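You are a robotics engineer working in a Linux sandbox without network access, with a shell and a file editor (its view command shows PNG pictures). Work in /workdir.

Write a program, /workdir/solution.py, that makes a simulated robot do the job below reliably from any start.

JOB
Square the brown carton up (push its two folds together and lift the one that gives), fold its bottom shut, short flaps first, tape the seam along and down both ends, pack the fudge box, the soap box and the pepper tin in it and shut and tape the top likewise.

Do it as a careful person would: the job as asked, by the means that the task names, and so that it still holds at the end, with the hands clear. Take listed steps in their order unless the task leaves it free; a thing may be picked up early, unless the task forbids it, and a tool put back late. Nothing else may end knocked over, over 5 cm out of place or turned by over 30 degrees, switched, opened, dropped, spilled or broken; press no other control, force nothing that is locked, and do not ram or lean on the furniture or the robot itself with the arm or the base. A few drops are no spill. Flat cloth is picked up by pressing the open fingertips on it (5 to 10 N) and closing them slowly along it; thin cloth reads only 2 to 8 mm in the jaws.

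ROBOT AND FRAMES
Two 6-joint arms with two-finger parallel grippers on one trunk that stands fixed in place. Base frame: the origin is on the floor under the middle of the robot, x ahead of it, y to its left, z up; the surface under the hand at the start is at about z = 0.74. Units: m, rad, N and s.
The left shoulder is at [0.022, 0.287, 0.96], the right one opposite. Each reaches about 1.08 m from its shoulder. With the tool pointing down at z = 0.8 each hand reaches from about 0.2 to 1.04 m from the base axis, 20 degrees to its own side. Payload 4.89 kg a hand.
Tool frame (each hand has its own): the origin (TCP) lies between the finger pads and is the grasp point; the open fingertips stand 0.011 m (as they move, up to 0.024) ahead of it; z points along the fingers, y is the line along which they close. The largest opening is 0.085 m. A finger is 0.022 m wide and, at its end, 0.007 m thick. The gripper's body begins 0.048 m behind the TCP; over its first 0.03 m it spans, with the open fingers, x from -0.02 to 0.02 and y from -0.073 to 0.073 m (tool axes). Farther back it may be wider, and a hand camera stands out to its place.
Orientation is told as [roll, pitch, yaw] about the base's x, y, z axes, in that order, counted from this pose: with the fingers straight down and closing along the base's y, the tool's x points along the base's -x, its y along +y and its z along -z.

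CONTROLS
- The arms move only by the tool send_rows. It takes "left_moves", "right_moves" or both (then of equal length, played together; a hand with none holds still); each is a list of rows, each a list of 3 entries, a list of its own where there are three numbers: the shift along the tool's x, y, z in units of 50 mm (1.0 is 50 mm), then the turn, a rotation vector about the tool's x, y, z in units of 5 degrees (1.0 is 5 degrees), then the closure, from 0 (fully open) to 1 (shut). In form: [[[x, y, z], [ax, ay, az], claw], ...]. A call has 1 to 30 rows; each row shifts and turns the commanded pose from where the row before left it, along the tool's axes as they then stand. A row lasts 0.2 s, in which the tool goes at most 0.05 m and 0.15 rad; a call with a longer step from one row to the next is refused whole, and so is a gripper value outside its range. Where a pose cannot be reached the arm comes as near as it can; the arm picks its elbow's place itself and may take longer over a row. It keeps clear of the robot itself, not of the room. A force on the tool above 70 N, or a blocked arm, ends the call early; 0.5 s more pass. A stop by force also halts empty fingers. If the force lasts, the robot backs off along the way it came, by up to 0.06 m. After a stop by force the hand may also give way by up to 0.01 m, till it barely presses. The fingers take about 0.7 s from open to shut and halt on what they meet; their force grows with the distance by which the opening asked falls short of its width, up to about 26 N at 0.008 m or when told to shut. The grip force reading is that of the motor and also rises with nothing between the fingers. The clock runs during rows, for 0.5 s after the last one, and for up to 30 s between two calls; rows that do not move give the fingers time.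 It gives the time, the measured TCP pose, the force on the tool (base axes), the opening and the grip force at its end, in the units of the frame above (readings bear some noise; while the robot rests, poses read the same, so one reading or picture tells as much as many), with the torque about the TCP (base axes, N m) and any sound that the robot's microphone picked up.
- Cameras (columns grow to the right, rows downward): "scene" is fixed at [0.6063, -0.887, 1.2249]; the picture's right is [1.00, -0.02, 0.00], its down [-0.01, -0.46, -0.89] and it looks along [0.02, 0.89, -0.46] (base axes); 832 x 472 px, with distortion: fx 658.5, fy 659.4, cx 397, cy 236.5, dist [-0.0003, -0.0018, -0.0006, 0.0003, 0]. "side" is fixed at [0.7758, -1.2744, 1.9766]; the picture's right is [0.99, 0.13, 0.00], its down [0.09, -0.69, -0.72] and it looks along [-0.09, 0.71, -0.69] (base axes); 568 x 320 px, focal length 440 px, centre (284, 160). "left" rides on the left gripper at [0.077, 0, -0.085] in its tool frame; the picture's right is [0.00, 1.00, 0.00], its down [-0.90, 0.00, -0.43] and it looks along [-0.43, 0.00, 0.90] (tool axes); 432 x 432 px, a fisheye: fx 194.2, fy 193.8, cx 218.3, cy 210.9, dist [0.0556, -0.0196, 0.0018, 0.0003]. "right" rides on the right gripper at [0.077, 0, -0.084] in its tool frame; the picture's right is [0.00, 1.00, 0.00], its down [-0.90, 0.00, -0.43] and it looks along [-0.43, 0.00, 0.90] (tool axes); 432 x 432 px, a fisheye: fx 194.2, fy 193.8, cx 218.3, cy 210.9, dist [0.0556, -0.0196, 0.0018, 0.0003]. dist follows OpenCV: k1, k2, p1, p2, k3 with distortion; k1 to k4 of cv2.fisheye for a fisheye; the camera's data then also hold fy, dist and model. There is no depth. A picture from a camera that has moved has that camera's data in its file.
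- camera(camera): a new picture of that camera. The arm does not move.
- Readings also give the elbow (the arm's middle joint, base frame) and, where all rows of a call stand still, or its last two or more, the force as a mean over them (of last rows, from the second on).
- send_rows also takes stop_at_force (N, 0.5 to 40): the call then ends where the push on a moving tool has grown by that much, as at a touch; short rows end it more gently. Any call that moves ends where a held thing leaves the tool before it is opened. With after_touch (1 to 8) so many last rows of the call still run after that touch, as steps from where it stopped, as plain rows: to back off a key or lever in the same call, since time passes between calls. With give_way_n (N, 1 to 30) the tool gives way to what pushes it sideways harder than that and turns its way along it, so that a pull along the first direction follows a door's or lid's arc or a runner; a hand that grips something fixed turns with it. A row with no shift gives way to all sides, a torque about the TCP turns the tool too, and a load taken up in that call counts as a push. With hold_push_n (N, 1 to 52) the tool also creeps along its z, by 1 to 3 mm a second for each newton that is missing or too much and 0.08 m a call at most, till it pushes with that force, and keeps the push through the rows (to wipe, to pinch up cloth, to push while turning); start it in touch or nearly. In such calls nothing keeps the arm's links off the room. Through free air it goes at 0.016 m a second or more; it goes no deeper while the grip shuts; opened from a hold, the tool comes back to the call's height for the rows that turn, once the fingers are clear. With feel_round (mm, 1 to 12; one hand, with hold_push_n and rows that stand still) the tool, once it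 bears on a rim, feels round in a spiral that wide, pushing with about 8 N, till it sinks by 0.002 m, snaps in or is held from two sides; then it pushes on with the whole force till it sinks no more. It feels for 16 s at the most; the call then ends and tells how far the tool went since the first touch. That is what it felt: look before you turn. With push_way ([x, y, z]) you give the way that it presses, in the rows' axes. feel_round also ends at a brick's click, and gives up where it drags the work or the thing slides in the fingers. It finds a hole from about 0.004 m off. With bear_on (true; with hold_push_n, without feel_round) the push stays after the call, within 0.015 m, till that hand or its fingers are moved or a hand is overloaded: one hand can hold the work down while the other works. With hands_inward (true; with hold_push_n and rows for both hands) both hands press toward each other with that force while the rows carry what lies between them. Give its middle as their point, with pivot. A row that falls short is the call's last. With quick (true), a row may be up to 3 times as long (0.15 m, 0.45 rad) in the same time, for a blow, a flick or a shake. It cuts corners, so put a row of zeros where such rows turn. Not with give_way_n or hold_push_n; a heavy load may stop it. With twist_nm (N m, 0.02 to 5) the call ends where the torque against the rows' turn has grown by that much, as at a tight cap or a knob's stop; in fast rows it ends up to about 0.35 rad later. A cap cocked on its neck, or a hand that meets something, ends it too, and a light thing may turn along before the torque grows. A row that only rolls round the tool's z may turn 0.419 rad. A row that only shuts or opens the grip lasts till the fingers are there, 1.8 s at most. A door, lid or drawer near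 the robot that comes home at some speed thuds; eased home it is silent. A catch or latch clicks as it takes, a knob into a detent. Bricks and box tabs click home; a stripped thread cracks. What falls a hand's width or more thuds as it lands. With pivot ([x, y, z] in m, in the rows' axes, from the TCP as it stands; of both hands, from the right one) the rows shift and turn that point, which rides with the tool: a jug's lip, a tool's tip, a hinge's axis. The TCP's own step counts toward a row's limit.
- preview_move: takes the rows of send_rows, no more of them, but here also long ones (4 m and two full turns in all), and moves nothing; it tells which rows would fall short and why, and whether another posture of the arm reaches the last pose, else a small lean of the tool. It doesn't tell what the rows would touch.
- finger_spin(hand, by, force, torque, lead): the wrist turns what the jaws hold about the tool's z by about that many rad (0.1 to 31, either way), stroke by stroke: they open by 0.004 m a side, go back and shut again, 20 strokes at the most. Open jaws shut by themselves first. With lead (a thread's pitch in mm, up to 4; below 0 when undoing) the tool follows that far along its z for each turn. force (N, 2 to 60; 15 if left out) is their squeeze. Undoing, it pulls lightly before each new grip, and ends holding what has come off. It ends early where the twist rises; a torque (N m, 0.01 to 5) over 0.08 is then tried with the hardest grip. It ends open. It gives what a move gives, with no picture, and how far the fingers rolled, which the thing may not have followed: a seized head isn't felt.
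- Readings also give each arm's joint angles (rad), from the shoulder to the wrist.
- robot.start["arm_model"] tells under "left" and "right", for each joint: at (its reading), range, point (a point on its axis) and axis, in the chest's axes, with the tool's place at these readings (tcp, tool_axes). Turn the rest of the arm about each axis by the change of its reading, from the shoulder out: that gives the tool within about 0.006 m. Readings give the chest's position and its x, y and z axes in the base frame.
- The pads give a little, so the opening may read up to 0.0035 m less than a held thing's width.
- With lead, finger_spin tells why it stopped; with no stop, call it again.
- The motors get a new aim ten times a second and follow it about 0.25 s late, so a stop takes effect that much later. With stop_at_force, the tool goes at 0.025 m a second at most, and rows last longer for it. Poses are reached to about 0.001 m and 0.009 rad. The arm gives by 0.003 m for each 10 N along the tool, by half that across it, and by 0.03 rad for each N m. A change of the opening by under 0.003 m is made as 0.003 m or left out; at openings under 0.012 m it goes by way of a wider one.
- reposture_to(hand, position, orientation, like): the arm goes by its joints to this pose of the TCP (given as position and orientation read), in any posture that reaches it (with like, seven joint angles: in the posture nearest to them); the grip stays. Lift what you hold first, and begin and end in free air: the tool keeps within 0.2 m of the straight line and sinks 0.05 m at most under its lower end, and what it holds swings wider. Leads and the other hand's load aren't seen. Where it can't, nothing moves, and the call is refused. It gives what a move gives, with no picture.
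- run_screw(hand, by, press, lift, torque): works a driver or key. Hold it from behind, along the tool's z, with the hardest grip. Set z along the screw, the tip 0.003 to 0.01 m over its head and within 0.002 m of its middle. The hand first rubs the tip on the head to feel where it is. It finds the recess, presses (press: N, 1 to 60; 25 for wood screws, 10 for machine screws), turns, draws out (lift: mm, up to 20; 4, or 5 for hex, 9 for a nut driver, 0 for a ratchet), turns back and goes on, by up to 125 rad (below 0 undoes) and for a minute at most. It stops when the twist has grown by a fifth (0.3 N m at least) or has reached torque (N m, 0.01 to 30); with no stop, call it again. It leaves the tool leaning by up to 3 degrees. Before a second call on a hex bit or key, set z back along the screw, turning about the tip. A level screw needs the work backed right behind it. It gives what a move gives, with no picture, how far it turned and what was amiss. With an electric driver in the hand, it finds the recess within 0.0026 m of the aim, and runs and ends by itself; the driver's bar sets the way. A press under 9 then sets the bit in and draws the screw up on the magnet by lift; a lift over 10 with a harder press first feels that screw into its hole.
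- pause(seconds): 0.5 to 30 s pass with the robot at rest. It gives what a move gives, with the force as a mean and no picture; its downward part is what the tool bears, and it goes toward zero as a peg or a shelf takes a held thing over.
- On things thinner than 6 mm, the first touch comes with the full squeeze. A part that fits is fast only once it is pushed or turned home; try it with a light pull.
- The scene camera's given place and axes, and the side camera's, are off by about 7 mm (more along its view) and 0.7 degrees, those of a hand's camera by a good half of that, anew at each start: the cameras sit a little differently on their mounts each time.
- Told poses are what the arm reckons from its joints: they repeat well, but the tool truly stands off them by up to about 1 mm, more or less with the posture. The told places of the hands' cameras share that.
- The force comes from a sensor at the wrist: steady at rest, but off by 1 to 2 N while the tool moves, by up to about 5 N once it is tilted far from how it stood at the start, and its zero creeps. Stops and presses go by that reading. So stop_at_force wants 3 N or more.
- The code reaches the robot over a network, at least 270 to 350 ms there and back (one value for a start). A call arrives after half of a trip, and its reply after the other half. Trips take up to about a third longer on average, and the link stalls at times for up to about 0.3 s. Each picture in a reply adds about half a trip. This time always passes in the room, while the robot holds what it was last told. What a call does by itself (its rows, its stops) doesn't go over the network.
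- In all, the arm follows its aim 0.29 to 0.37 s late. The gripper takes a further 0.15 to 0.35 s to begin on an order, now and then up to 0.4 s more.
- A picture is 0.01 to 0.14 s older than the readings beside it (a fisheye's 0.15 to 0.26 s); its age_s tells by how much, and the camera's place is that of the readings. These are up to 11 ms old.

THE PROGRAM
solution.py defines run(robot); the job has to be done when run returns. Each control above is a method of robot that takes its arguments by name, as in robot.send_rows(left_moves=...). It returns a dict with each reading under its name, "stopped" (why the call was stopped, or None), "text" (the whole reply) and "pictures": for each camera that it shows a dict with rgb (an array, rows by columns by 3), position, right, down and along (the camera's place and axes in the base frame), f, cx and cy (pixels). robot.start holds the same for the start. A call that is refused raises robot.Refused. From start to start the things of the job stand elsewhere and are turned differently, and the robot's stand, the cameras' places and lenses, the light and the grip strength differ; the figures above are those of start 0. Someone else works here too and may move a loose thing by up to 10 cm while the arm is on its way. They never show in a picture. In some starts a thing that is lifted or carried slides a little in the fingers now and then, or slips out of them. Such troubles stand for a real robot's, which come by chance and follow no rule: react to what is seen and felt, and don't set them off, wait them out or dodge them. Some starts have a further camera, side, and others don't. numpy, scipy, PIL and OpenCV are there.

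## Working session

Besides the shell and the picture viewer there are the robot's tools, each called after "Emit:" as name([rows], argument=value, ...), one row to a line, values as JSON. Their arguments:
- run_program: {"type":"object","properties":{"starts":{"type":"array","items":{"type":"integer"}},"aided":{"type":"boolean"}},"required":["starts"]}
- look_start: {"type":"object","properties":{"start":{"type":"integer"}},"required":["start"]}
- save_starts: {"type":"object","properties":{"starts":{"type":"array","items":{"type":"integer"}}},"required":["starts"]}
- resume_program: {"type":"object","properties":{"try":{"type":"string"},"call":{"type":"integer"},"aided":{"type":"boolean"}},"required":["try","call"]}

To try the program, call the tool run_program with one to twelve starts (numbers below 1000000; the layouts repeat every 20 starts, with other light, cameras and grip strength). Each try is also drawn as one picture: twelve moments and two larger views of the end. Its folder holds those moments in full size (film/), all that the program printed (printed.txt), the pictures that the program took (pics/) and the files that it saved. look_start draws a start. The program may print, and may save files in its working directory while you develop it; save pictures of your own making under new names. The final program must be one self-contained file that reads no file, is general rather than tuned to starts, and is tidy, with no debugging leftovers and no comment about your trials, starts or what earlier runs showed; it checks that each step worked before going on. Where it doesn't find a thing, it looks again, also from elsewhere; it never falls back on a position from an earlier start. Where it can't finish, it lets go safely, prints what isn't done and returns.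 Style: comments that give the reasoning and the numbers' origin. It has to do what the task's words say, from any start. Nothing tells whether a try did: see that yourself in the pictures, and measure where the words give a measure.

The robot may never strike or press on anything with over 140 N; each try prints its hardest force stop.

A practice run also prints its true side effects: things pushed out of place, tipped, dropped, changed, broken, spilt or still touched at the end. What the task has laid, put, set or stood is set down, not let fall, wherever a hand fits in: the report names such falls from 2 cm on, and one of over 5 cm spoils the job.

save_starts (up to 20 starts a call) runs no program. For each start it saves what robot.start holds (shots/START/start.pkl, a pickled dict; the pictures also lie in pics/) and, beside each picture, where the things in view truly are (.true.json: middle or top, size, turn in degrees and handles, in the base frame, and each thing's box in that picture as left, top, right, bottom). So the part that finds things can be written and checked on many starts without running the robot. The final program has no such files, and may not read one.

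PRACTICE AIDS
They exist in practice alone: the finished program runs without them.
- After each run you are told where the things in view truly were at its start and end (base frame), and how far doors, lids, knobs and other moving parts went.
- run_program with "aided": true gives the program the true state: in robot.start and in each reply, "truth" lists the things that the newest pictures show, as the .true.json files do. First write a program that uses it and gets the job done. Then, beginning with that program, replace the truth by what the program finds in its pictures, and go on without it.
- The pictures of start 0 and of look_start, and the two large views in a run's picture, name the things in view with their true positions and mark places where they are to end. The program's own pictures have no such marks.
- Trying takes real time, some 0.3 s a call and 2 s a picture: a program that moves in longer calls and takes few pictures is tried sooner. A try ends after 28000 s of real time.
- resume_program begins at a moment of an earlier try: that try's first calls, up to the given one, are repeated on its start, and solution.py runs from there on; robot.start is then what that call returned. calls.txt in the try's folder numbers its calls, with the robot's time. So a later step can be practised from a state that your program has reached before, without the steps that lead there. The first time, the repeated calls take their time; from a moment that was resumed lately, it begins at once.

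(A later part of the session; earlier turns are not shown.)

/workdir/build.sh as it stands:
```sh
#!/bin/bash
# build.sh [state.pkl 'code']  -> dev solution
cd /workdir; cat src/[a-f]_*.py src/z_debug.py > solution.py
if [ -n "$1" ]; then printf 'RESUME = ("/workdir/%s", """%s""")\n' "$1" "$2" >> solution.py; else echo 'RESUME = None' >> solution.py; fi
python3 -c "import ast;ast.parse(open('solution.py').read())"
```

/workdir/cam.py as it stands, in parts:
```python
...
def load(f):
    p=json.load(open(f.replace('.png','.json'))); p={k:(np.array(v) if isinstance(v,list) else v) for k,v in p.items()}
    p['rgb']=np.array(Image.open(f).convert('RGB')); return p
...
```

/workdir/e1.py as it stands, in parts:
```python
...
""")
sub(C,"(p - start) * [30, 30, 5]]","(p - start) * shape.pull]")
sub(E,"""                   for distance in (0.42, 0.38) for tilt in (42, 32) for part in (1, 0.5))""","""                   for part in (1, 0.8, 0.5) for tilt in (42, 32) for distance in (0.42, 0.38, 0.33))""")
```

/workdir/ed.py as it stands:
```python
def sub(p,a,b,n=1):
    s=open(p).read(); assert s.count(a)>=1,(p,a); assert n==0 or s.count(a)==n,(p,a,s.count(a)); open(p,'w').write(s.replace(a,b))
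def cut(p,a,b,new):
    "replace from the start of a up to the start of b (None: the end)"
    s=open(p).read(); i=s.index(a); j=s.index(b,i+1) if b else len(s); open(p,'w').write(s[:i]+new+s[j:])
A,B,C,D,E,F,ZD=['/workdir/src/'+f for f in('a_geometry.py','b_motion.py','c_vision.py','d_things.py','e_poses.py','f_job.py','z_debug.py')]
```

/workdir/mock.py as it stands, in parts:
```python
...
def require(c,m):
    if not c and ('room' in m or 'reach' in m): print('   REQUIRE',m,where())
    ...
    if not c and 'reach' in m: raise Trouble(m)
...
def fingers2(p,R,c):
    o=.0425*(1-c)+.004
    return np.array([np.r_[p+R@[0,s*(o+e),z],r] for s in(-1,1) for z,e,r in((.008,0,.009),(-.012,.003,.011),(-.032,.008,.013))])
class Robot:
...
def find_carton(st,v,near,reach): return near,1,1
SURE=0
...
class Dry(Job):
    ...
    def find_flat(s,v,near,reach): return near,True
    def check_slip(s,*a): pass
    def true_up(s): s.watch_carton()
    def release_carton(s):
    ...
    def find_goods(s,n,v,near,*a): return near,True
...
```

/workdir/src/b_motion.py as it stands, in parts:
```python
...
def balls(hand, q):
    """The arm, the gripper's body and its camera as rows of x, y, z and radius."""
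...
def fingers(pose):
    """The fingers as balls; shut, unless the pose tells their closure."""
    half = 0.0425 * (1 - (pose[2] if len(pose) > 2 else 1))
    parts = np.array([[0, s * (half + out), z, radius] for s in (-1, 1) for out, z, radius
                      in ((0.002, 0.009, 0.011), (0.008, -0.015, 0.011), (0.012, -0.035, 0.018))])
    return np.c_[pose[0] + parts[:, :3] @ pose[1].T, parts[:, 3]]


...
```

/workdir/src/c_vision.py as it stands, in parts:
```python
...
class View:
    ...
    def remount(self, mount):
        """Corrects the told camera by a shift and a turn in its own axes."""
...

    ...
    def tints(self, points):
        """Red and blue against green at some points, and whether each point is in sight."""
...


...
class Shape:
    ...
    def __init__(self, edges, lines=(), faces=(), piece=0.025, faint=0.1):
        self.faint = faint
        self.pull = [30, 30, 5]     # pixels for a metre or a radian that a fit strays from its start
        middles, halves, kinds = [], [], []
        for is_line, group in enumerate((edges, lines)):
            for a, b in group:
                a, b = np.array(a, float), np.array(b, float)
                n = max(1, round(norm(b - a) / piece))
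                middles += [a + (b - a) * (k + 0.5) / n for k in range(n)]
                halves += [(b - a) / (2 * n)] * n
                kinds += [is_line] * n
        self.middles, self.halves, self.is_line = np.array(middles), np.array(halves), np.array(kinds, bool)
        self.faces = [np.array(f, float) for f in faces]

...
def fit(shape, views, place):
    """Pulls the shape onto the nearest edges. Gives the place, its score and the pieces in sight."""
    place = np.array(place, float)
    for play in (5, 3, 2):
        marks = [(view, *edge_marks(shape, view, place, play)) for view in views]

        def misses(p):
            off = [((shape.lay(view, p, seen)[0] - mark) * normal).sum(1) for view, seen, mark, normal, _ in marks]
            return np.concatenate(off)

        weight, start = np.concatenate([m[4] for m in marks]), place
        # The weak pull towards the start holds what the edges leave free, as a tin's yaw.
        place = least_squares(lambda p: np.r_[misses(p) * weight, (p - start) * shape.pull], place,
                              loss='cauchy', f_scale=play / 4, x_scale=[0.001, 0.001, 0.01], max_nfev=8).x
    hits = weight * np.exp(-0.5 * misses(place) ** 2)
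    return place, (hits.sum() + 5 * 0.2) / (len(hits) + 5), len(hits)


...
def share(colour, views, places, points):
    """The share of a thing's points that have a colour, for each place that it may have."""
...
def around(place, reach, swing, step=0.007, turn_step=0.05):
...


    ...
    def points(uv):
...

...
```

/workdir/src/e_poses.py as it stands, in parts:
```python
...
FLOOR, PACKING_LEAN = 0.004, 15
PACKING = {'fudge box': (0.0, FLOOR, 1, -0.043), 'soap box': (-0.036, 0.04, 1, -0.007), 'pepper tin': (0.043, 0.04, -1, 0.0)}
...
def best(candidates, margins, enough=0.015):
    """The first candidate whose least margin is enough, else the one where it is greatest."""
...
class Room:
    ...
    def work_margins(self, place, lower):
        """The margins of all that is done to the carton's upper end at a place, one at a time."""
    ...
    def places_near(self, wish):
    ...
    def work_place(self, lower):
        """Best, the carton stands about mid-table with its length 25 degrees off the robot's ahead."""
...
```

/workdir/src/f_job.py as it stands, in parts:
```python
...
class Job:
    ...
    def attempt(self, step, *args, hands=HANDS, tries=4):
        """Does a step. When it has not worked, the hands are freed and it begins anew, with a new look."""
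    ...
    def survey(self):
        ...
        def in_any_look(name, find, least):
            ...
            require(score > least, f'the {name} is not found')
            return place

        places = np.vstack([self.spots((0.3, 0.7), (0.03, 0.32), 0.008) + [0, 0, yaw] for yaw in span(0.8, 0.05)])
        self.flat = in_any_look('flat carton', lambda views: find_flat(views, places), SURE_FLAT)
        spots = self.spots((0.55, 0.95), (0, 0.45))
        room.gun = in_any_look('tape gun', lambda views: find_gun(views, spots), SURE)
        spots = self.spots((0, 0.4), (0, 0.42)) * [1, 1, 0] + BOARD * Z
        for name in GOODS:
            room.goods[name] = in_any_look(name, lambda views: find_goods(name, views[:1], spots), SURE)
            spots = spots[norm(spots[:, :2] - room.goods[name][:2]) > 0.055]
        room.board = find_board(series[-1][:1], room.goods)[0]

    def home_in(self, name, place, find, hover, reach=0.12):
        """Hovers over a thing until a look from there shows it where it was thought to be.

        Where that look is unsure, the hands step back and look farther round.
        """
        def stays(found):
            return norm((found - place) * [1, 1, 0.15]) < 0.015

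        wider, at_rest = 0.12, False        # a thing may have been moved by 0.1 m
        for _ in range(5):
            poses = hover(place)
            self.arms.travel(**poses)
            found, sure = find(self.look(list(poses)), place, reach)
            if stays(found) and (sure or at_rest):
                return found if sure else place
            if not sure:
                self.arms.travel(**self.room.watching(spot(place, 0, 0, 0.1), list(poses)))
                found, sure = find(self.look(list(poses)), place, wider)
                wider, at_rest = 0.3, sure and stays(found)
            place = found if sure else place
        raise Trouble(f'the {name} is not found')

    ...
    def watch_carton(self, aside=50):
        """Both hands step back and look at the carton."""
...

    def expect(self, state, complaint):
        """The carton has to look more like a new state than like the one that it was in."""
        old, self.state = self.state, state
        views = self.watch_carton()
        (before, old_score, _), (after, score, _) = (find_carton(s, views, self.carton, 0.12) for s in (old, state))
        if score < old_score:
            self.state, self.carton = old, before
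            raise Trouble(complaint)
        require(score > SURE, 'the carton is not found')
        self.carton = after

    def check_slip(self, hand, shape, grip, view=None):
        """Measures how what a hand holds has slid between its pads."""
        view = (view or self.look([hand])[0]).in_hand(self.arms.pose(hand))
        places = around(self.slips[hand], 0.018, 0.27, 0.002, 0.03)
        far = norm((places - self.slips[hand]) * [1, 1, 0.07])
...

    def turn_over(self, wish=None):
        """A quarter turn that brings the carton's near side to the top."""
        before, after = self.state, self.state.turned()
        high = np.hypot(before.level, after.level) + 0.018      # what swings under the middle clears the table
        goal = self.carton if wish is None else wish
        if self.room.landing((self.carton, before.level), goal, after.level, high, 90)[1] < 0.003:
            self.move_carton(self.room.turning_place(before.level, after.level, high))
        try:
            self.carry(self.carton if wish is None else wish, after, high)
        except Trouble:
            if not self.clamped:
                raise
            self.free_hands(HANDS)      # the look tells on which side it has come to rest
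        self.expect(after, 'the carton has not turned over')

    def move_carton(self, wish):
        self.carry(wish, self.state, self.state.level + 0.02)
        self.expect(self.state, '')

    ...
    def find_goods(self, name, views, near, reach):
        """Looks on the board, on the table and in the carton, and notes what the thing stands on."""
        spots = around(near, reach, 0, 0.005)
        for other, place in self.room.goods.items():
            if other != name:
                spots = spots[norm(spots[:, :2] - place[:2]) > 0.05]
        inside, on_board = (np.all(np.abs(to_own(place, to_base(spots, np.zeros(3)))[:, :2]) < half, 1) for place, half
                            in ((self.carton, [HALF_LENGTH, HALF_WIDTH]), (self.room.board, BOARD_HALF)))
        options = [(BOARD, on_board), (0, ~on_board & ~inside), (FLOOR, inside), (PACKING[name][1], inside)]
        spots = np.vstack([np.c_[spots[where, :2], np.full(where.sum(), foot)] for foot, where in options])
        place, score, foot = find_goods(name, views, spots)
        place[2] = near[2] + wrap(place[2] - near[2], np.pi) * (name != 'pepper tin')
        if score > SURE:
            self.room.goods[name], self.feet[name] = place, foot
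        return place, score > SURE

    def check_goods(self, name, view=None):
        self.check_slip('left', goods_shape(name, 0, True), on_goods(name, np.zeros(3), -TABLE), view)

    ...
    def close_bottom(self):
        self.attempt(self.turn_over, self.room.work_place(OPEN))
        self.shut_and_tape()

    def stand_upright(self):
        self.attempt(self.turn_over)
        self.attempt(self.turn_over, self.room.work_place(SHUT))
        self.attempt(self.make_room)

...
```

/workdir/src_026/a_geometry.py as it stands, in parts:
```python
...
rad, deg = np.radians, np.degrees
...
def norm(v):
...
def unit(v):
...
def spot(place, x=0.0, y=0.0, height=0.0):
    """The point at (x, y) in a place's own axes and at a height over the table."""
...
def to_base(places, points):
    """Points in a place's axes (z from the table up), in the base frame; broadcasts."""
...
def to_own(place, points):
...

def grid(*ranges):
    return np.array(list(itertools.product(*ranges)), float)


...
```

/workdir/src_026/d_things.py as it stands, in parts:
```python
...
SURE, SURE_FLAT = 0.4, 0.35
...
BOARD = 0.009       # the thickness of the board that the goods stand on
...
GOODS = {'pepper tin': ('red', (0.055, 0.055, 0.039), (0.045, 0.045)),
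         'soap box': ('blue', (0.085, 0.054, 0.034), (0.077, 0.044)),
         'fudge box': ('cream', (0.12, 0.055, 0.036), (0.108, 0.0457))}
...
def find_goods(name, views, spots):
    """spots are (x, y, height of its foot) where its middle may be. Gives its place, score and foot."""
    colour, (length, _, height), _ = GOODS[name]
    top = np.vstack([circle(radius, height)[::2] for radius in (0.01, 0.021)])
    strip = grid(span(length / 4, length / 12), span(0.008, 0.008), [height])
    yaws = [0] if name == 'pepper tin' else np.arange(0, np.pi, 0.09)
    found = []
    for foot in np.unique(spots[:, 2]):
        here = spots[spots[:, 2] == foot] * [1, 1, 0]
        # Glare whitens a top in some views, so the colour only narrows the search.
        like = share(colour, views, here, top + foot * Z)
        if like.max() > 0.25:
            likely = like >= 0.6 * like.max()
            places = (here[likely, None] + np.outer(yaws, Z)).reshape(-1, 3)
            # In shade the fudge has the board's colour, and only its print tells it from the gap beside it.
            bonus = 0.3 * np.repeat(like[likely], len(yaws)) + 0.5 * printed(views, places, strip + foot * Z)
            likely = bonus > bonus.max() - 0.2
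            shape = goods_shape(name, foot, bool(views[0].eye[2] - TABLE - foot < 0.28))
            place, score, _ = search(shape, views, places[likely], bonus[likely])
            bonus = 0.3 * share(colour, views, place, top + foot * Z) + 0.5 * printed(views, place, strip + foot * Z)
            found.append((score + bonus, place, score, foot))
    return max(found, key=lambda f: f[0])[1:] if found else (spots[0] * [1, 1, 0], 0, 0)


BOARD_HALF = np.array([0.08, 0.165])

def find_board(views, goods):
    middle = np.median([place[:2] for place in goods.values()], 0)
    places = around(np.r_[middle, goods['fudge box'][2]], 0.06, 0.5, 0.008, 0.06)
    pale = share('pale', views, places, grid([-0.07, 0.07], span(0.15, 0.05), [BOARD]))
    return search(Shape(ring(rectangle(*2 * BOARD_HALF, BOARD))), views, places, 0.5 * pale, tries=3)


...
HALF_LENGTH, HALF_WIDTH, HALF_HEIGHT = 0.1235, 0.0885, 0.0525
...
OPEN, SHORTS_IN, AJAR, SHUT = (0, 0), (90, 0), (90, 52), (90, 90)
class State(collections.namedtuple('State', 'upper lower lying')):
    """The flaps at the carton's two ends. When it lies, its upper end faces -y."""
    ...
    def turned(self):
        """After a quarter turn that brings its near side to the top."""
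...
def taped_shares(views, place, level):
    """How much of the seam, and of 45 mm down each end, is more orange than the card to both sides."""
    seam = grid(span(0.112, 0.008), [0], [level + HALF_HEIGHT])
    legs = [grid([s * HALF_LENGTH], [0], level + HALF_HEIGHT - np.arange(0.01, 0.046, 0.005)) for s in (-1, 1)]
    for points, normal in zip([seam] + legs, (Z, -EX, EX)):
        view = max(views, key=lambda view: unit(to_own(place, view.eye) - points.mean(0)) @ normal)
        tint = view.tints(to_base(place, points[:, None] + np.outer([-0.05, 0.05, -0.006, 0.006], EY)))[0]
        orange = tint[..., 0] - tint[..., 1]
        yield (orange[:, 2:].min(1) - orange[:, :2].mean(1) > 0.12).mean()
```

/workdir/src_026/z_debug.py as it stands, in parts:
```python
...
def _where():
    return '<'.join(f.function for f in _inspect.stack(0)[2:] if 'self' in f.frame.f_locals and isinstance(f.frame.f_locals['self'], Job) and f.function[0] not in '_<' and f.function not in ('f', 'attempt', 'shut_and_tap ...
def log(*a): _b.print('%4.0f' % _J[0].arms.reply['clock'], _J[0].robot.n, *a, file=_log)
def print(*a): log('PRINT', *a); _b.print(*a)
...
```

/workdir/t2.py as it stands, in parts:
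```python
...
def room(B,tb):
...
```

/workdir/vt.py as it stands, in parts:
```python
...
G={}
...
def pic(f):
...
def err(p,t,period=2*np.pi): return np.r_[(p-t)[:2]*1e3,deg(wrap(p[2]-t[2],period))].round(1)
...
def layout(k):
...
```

```bash
cd /workdir && python3 - <<'E'
from ed import *
sub(C,"        self.pull = [30, 30, 5]     # pixels for a metre or a radian that a fit strays from its start\n","")
sub(C,"(p - start) * shape.pull]","(p - start) * [30, 30, 5]]")
sub(F,"""    def check_goods(self, name, view=None):
        self.check_slip(""","""    def check_goods(self, name, view):
        # Under the hand the goods are as dark as the gripper, but nothing hides them down to its palm.
        view.clear[:int(view.picture['cy'] + 115)] = 1
        self.check_slip(""")
# foot by geometry
cut(F,"        spots = around(near, reach, 0, 0.005)\n","        place, score, foot = find_goods(name, views, spots)",
"""        spots = around(near, reach, 0, 0.005)
        for other, place in self.room.goods.items():
            if other != name:
                spots = spots[norm(spots[:, :2] - place[:2]) > 0.05]
        spots[:, 2] = BOARD * within(self.room.board, BOARD_HALF, spots)
        spots[within(self.carton, [HALF_LENGTH, HALF_WIDTH], spots), 2] = FLOOR
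        spots[within(self.carton, [0.045, HALF_WIDTH], spots), 2] = PACKING[name][1]
""")
sub(A,"def grid(*ranges):","""def within(place, half, spots):
    return np.all(np.abs(to_own(place, spots)[:, :2]) < half, 1)


def grid(*ranges):""")
# survey
cut(F,"        for name in GOODS:\n            room.goods[name] = in_any_look","    def home_in",
"""        for name in GOODS:
            if name == 'fudge box':
                # Its colour is that of much else, so it is sought on the board, which the soap gives away.
                room.board = find_board(series[-1][:1], room.goods['soap box'])[0]
                spots = spots[within(room.board, BOARD_HALF, spots)]
            room.goods[name] = in_any_look(name, lambda views: find_goods(name, views[:1], spots), SURE_FLAT)
            spots = spots[norm(spots[:, :2] - room.goods[name][:2]) > 0.07]

""")
cut(D,"def find_board(views, goods):","    pale = share('pale', views, places, grid([-0.07","""def find_board(views, near):
    places = around(near, 0.06, 0.5, 0.008, 0.06)
""")
sub(D,"            likely = bonus > bonus.max() - 0.2\n","            likely = np.argsort(-bonus)[:6000]\n")
# tape check
cut(D,"        view = max(views, key=lambda view: unit(to_own","        tint = view.tints(to_base(place, points[:, None]","""        facing = [unit(to_own(place, view.eye) - points.mean(0)) @ normal for view in views]
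        if max(facing) < 0.2:
            continue        # no camera gets round that end; the roller has felt its way along it
        view = views[np.argmax(facing)]
""")
# expect
cut(F,"    def expect(self, state, complaint):","    def check_slip",'''    def expect(self, state, complaint):
        """The carton has to look more like a new state than like the one that it was in."""
        old, self.state = self.state, state
        views = self.watch_carton()
        found = {s: find_carton(s, views, self.carton, 0.12) for s in {old, state}}
        if max(score for _, score, _ in found.values()) < SURE and {old.upper, old.lower} <= {OPEN, SHUT}:
            # It may have tumbled onto any side.
            found = {s: find_carton(s, views, self.carton, 0.3) for s in itertools.accumulate(
                range(3), lambda s, _: s.turned(), initial=old)}
        seen = max(found, key=lambda s: found[s][1])
        require(found[seen][1] > SURE, 'the carton is not found')
        self.state, self.carton = seen, found[seen][0]
        require(seen == state, complaint)

''')
sub(F,'''    def turn_over(self, wish=None):
''','''    def stand_on(self, lower):
        """Turns the carton till it stands on an end with such flaps, and with its other end open."""
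        goal = State(OPEN, lower, False)
        while self.state != goal:
            self.turn_over(self.room.work_place(lower) if self.state.turned() == goal else None)

    def turn_over(self, wish):
''')
sub(F,"        self.attempt(self.turn_over, self.room.work_place(OPEN))\n","        self.attempt(self.stand_on, OPEN)\n")
sub(F,"""        self.attempt(self.turn_over)
        self.attempt(self.turn_over, self.room.work_place(SHUT))
""","        self.attempt(self.stand_on, SHUT)\n")
sub(F,"self.expect(self.state, '')","self.expect(self.state, 'the carton has fallen over')")
sub(ZD,"'stand_upright', 'find'","'stand_upright', 'stand_on', 'find'")
sub('mock.py',"def check_slip(s,*a): pass","def check_slip(s,*a): pass\n    def check_goods(s,*a): pass")
E
cat > t15.py <<'E'
from vt import *
def survey_views(run):
    st=pickle.load(open(f'runs/{run}/state_15.pkl','rb')); fs=[f for f in sorted(glob.glob(f'runs/{run}/pics/*left.png')) if '/000_' not in f][:4]; V=[]
    for f in fs: v=pic(f); v.remount(st['mounts']['left']); v.wood=st['wood']; V.append(v)
    return st,V
for run in sys.argv[1:]:
    st,SV=survey_views(run); room,l=layout(int(run.split('start')[1])%20); out=[]; t=time.time()
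    spots=np.c_[to_base(room.table,grid(np.arange(0,.4,.006),np.arange(0,.42,.006),[0]))[:,:2]]; spots=np.c_[spots,np.full(len(spots),BOARD)]; G={}
    for n in GOODS:
        if n=='fudge box':
            b,s,_=find_board(SV[-1:],G['soap box']); spots=spots[within(b,BOARD_HALF,spots)]; out.append('board %.2f %s'%(s,err(b,room.board,np.pi)))
        R=[find_goods(n,[v],spots) for v in SV]; G[n]=max(R,key=lambda r:r[1])[0]; spots=spots[norm(spots[:,:2]-G[n][:2])>.07]
        out.append(n[:3]+' '+' '.join('%.2f/%.0f'%(s,norm(p[:2]-l[n][:2])*1e3) for p,s,f in R))
    print(run,'%.0fs'%(time.time()-t),*out,sep=' | ')
E
python3 t15.py 025_start0 026_start13 026_start6 026_start8 026_start7 026_start17 026_start11
```

```text
025_start0 | 2s | pep 0.60/9 0.63/9 0.67/8 0.73/9 | soa 0.56/8 0.60/12 0.57/9 0.76/9 | board 0.35 [ 4.3 -3.   2.1] | fud 0.72/11 0.68/10 0.52/30 0.67/11
026_start13 | 2s | pep 0.68/6 0.61/5 0.71/5 0.73/6 | soa 0.62/7 0.60/6 0.64/6 0.70/7 | board 0.32 [ 1.6  2.6 -0.3] | fud 0.71/7 0.23/61 0.45/49 0.44/7
026_start6 | 2s | pep 0.56/4 0.65/5 0.60/6 0.59/5 | soa 0.35/25 0.54/7 0.65/7 0.59/7 | board 0.37 [4.9 7.5 0.1] | fud 0.65/6 0.63/7 0.44/49 0.67/7
026_start8 | 2s | pep 0.59/36 0.67/10 0.70/11 0.54/12 | soa 0.63/5 0.75/7 0.73/5 0.63/6 | board 0.49 [-7.2  1.3  0.7] | fud 0.70/7 0.32/214 0.73/8 0.73/7
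026_start7 | 2s | pep 0.42/137 0.63/4 0.54/3 0.53/4 | soa 0.61/3 0.65/4 0.67/5 0.59/6 | board 0.47 [2.1 4.4 1.2] | fud 0.76/3 0.21/52 0.58/4 0.66/4
026_start17 | 2s | pep 0.36/284 0.66/4 0.64/3 0.70/5 | soa 0.38/18 0.60/6 0.60/6 0.67/6 | board 0.33 [-0.4 -0.2 -0. ] | fud 0.38/24 0.36/19 0.14/48 0.63/4Traceback (most recent call last):
  File "/workdir/t15.py", line 7, in <module>
    st,SV=survey_views(run); room,l=layout(int(run.split('start')[1])%20); out=[]; t=time.time()
          ~~~~~~~~~~~~^^^^^
  File "/workdir/t15.py", line 3, in survey_views
    st=pickle.load(open(f'runs/{run}/state_15.pkl','rb')); fs=[f for f in sorted(glob.glob(f'runs/{run}/pics/*left.png')) if '/000_' not in f][:4]; V=[]
                   ~~~~^^^^^^^^^^^^^^^^^^^^^^^^^^^^^^^^^
FileNotFoundError: [Errno 2] No such file or directory: 'runs/026_start11/state_15.pkl'
```

```bash
cd /workdir && (python3 mock.py 0 1 2 3 4 5 6 7 8 9 > v/m1.txt 2>&1 & python3 mock.py 10 11 12 13 14 15 16 17 18 19 > v/m2.txt 2>&1; wait; cat v/m1.txt v/m2.txt | head -80)
```

```text
Still running in the background as job /tmp/bash_jobs.1000/f0bb05d4d48f (pid 6322).
```

```bash
cd /workdir && kill -- -$(cat /tmp/bash_jobs.1000/f0bb05d4d48f/pid); python3 - <<'E'
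from ed import *
sub('mock.py',"    def true_up(s)","    def expect(s,state,c): s.state=state; s.watch_carton()\n    def true_up(s)")
E
(timeout 300 python3 mock.py 0 1 2 3 4 5 6 7 8 9 > v/m1.txt 2>&1 & timeout 300 python3 mock.py 10 11 12 13 14 15 16 17 18 19 > v/m2.txt 2>&1; wait; cat v/m1.txt v/m2.txt | head -80)
```

```text
bash: kill: (-6322) - No such process
```

```bash
cd /workdir && cat /tmp/bash_jobs.1000/f0bb05d4d48f/stdout | head -30; cat v/m1.txt v/m2.txt | head; ps aux | grep mock | head -5
```

```text
 0 808s carries 4 cpu 35
    home_in:110<approach_carton:136<fold_long_flaps:372 B left fixed ball 17 4
    fold_long_flaps:374<close_bottom:628 B arms 15
    fold_long_flaps:382<close_bottom:628 B left fixed ball 17 2
    watch_carton:143<expect:149<fold_long_flaps:383 B left fixed ball 17 5
    fold_long_flaps:374 T arms 15
 1 785s carries 4 cpu 26
    home_in:110<approach_carton:136<fold_long_flaps:372 B left fixed ball 17 4
    fold_long_flaps:374<close_bottom:628 B arms 15
    fold_long_flaps:382<close_bottom:628 B left fixed ball 17 3
    watch_carton:143<expect:149<fold_long_flaps:383 B left fixed ball 17 5
    fold_long_flaps:374 T arms 15
make room, try 1: the carton does not come to its place
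make room, try 2: the carton does not come to its place
make room, try 3: the carton does not come to its place
make room, try 4: the carton does not come to its place
   TROUBLE the carton does not come to its place
 2 434s carries 13 cpu 59
   REQUIRE a place is out of reach watch_carton:143<expect:149<fold_long_flaps:383
fold long flaps, try 1: a place is out of reach
   REQUIRE a place is out of reach park:40<free_hands:45<close_bottom:628
   REQUIRE a place is out of reach park:40<free_hands:45<close_bottom:628
   REQUIRE a place is out of reach home_in:110<approach_carton:136<fold_long_flaps:372
fold long flaps, try 2: a place is out of reach
   REQUIRE a place is out of reach park:40<free_hands:45<close_bottom:628
   REQUIRE a place is out of reach park:40<free_hands:45<close_bottom:628
   REQUIRE a place is out of reach home_in:110<approach_carton:136<fold_long_flaps:372
fold long flaps, try 3: a place is out of reach
   REQUIRE a place is out of reach park:40<free_hands:45<close_bottom:628
   REQUIRE a place is out of reach park:40<free_hands:45<close_bottom:628
agent     6384  0.0  0.0   4320  2668 ?        S    21:09   0:00 grep mock
```

```bash
cd /workdir && cat > t16.py <<'E'
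from vt import *
for k in map(int,sys.argv[1:]):
    r,l=layout(k)
    for lower in (OPEN,SHUT):
        t=time.time(); wish=np.r_[spot(r.table,.44,.15)[:2],rad(-25)]
        p,m=best(r.places_near(wish),lambda p:r.work_margins(p,lower),.012)
        print(k,lower,'%.1fs'%(time.time()-t),to_own(r.table,spot(p))[:2],'%.0f'%deg(p[2]),(np.array(list(r.work_margins(p,lower)))*1e3).round(0).astype(int))
E
timeout 250 python3 t16.py 0 2; diff src_026/e_poses.py src/e_poses.py; diff src_026/a_geometry.py src/a_geometry.py;  diff src_026/b_motion.py src/b_motion.py | head -20
```

```text
0 (0, 0) 4.1s [0.46 0.15] -20 [ 18  41 173  93  16  -3  28  27  63  88  31  31  26  -4  65  -5]
0 (90, 90) 6.2s [0.46 0.15] -20 [ 18  41 173  93  -5  -4  15  14  63  77  66  37  77  55  57  55  31  31  26  71  84  -5]
2 (0, 0) 3.9s [0.48 0.11] -35 [  2   2 252 134   8  26  34  45  63  90  61  61  37  30  63  -5]
2 (90, 90) 6.7s [0.4  0.11] -35 [  2   2 252  72  15  33  33  45  63  77  90  90  90  90  57  90  70  70  37  90  90  -5]
195,199c195,199
< # (+y or -y) that the camera is on, how far from its middle it is gripped and how far the
< # hand leans. The last three keep the camera and the wrist off the long flaps.
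< FLOOR = 0.004
< PACKING = {'fudge box': (0.0, FLOOR, 1, -0.028, 0), 'soap box': (-0.036, 0.04, 1, 0.004, 0),
<            'pepper tin': (0.043, 0.04, -1, 0.0, 8)}
---
> # (+y or -y) that the camera is on and how far from its middle it is gripped. The hand is
> # 0.154 m wide over its camera and has to pass between long flaps 0.166 m apart: leant by
> # 15 degrees it is narrower, and it has 9 mm to either side with its TCP 0.043 m off the middle.
> FLOOR, PACKING_LEAN = 0.004, 15
> PACKING = {'fudge box': (0.0, FLOOR, 1, -0.043), 'soap box': (-0.036, 0.04, 1, -0.007), 'pepper tin': (0.043, 0.04, -1, 0.0)}
205,206c205,206
<     x, (*_, offset, leant) = axes(place)[0], PACKING[name]
<     return spot(place, offset, aside, foot + GOODS[name][1][2] - 0.006), tool(-lean(x, leant), x)
---
>     x = axes(place)[0]
>     return spot(place, PACKING[name][3], aside, foot + GOODS[name][1][2] - 0.006), tool(-lean(x, PACKING_LEAN), x)
210c210
<     y, _, side, _, _ = PACKING[name]
---
>     y, _, side, _ = PACKING[name]
374c374
<                    for distance in (0.42, 0.38) for tilt in (42, 32) for part in (1, 0.5))
---
>                    for part in (1, 0.8, 0.5) for tilt in (42, 32) for distance in (0.42, 0.38, 0.33))
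95a96,99
> def within(place, half, spots):
>     return np.all(np.abs(to_own(place, spots)[:, :2]) < half, 1)
> 
> 
10c10,11
< CAMERA = np.array([0.077, 0, -0.085])       # in the tool frame
---
> # In the tool frame: the camera, and a block that stands out on the other side.
> CAMERA, BOSS = np.array([0.077, 0, -0.085]), np.array([-0.038, 0, -0.1])
60c61
<             (p + r @ [0, -0.045, -0.06], p + r @ [0, 0.045, -0.06], 0.025, 3)]
---
>             (p + r @ [0, -0.045, -0.06], p + r @ [0, 0.045, -0.06], 0.025, 3), (p + r @ BOSS, p + r @ BOSS, 0.018, 1)]
119a121,137
>     def send(self, paths, touch):
>         call = {'stop_at_force': touch} if touch else {}
>         for hand, path in paths.items():
>             rows = call[hand + '_moves'] = []
>             for point in path:
>                 p, r = self.aim[hand]
>                 self.aim[hand] = tuple(point[:2])
>                 self.closure[hand] = float(point[2]) if len(point) > 2 else self.closure[hand]
>                 rows.append([(r.T @ (point[0] - p) / 0.05).tolist(), (deg(rotvec(r.T @ point[1])) / 5).tolist(),
>                              self.closure[hand]])
```

```bash
cd /workdir && python3 - <<'E'
from ed import *
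sub(B,", (p + r @ BOSS, p + r @ BOSS, 0.018, 1)]","]")
sub(B,"""# In the tool frame: the camera, and a block that stands out on the other side.
CAMERA, BOSS = np.array([0.077, 0, -0.085]), np.array([-0.038, 0, -0.1])""","CAMERA = np.array([0.077, 0, -0.085])       # in the tool frame")
sub(B,'''    """The fingers as balls; shut, unless the pose tells their closure."""''','''    """The fingers (shut, unless the pose tells their closure) and the block opposite the camera, as balls."""''')
sub(B,"(0.012, -0.035, 0.018))])","(0.012, -0.035, 0.018))]\n                     + [[-0.038, 0, -0.1, 0.018]])")
sub('mock.py',"for z,e,r in((.008,0,.009),(-.012,.003,.011),(-.032,.008,.013))])","for z,e,r in((.008,0,.009),(-.012,.003,.011),(-.032,.008,.013))]+[np.r_[p+R@[-.038,0,-.1],.018]])")
E
(timeout 400 python3 -u mock.py 0 1 2 3 4 5 6 7 8 9 > v/m1.txt 2>&1 & timeout 400 python3 -u mock.py 10 11 12 13 14 15 16 17 18 19 > v/m2.txt 2>&1; wait; cat v/m1.txt v/m2.txt | cut -c1-110| head -90)
```

```text
 0 778s carries 3 cpu 9
 1 784s carries 4 cpu 10
 2 789s carries 4 cpu 8
 3 798s carries 4 cpu 9
 4 806s carries 4 cpu 10
 5 803s carries 4 cpu 10
 6 862s carries 6 cpu 16
 7 786s carries 4 cpu 10
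      left fixed ball 24 -22
 8 801s carries 4 cpu 10
    pick:567<pack:599 T left fixed ball 32 -2
 9 800s carries 4 cpu 9
 10 790s carries 4 cpu 8
 11 781s carries 3 cpu 6
    square_up:238  right fing loose 1
 12 788s carries 4 cpu 8
 13 787s carries 4 cpu 8
 14 802s carries 4 cpu 9
 15 813s carries 4 cpu 11
 16 757s carries 3 cpu 14
 17 803s carries 4 cpu 11
      left fixed ball 24 -12
 18 785s carries 4 cpu 9
      left fixed ball 24 -0
 19 794s carries 4 cpu 12
      left fixed ball 17 -2
```

```bash
cd /workdir && ./build.sh && rm -rf src_029 && cp -r src src_029
```

```text
(no output)
```

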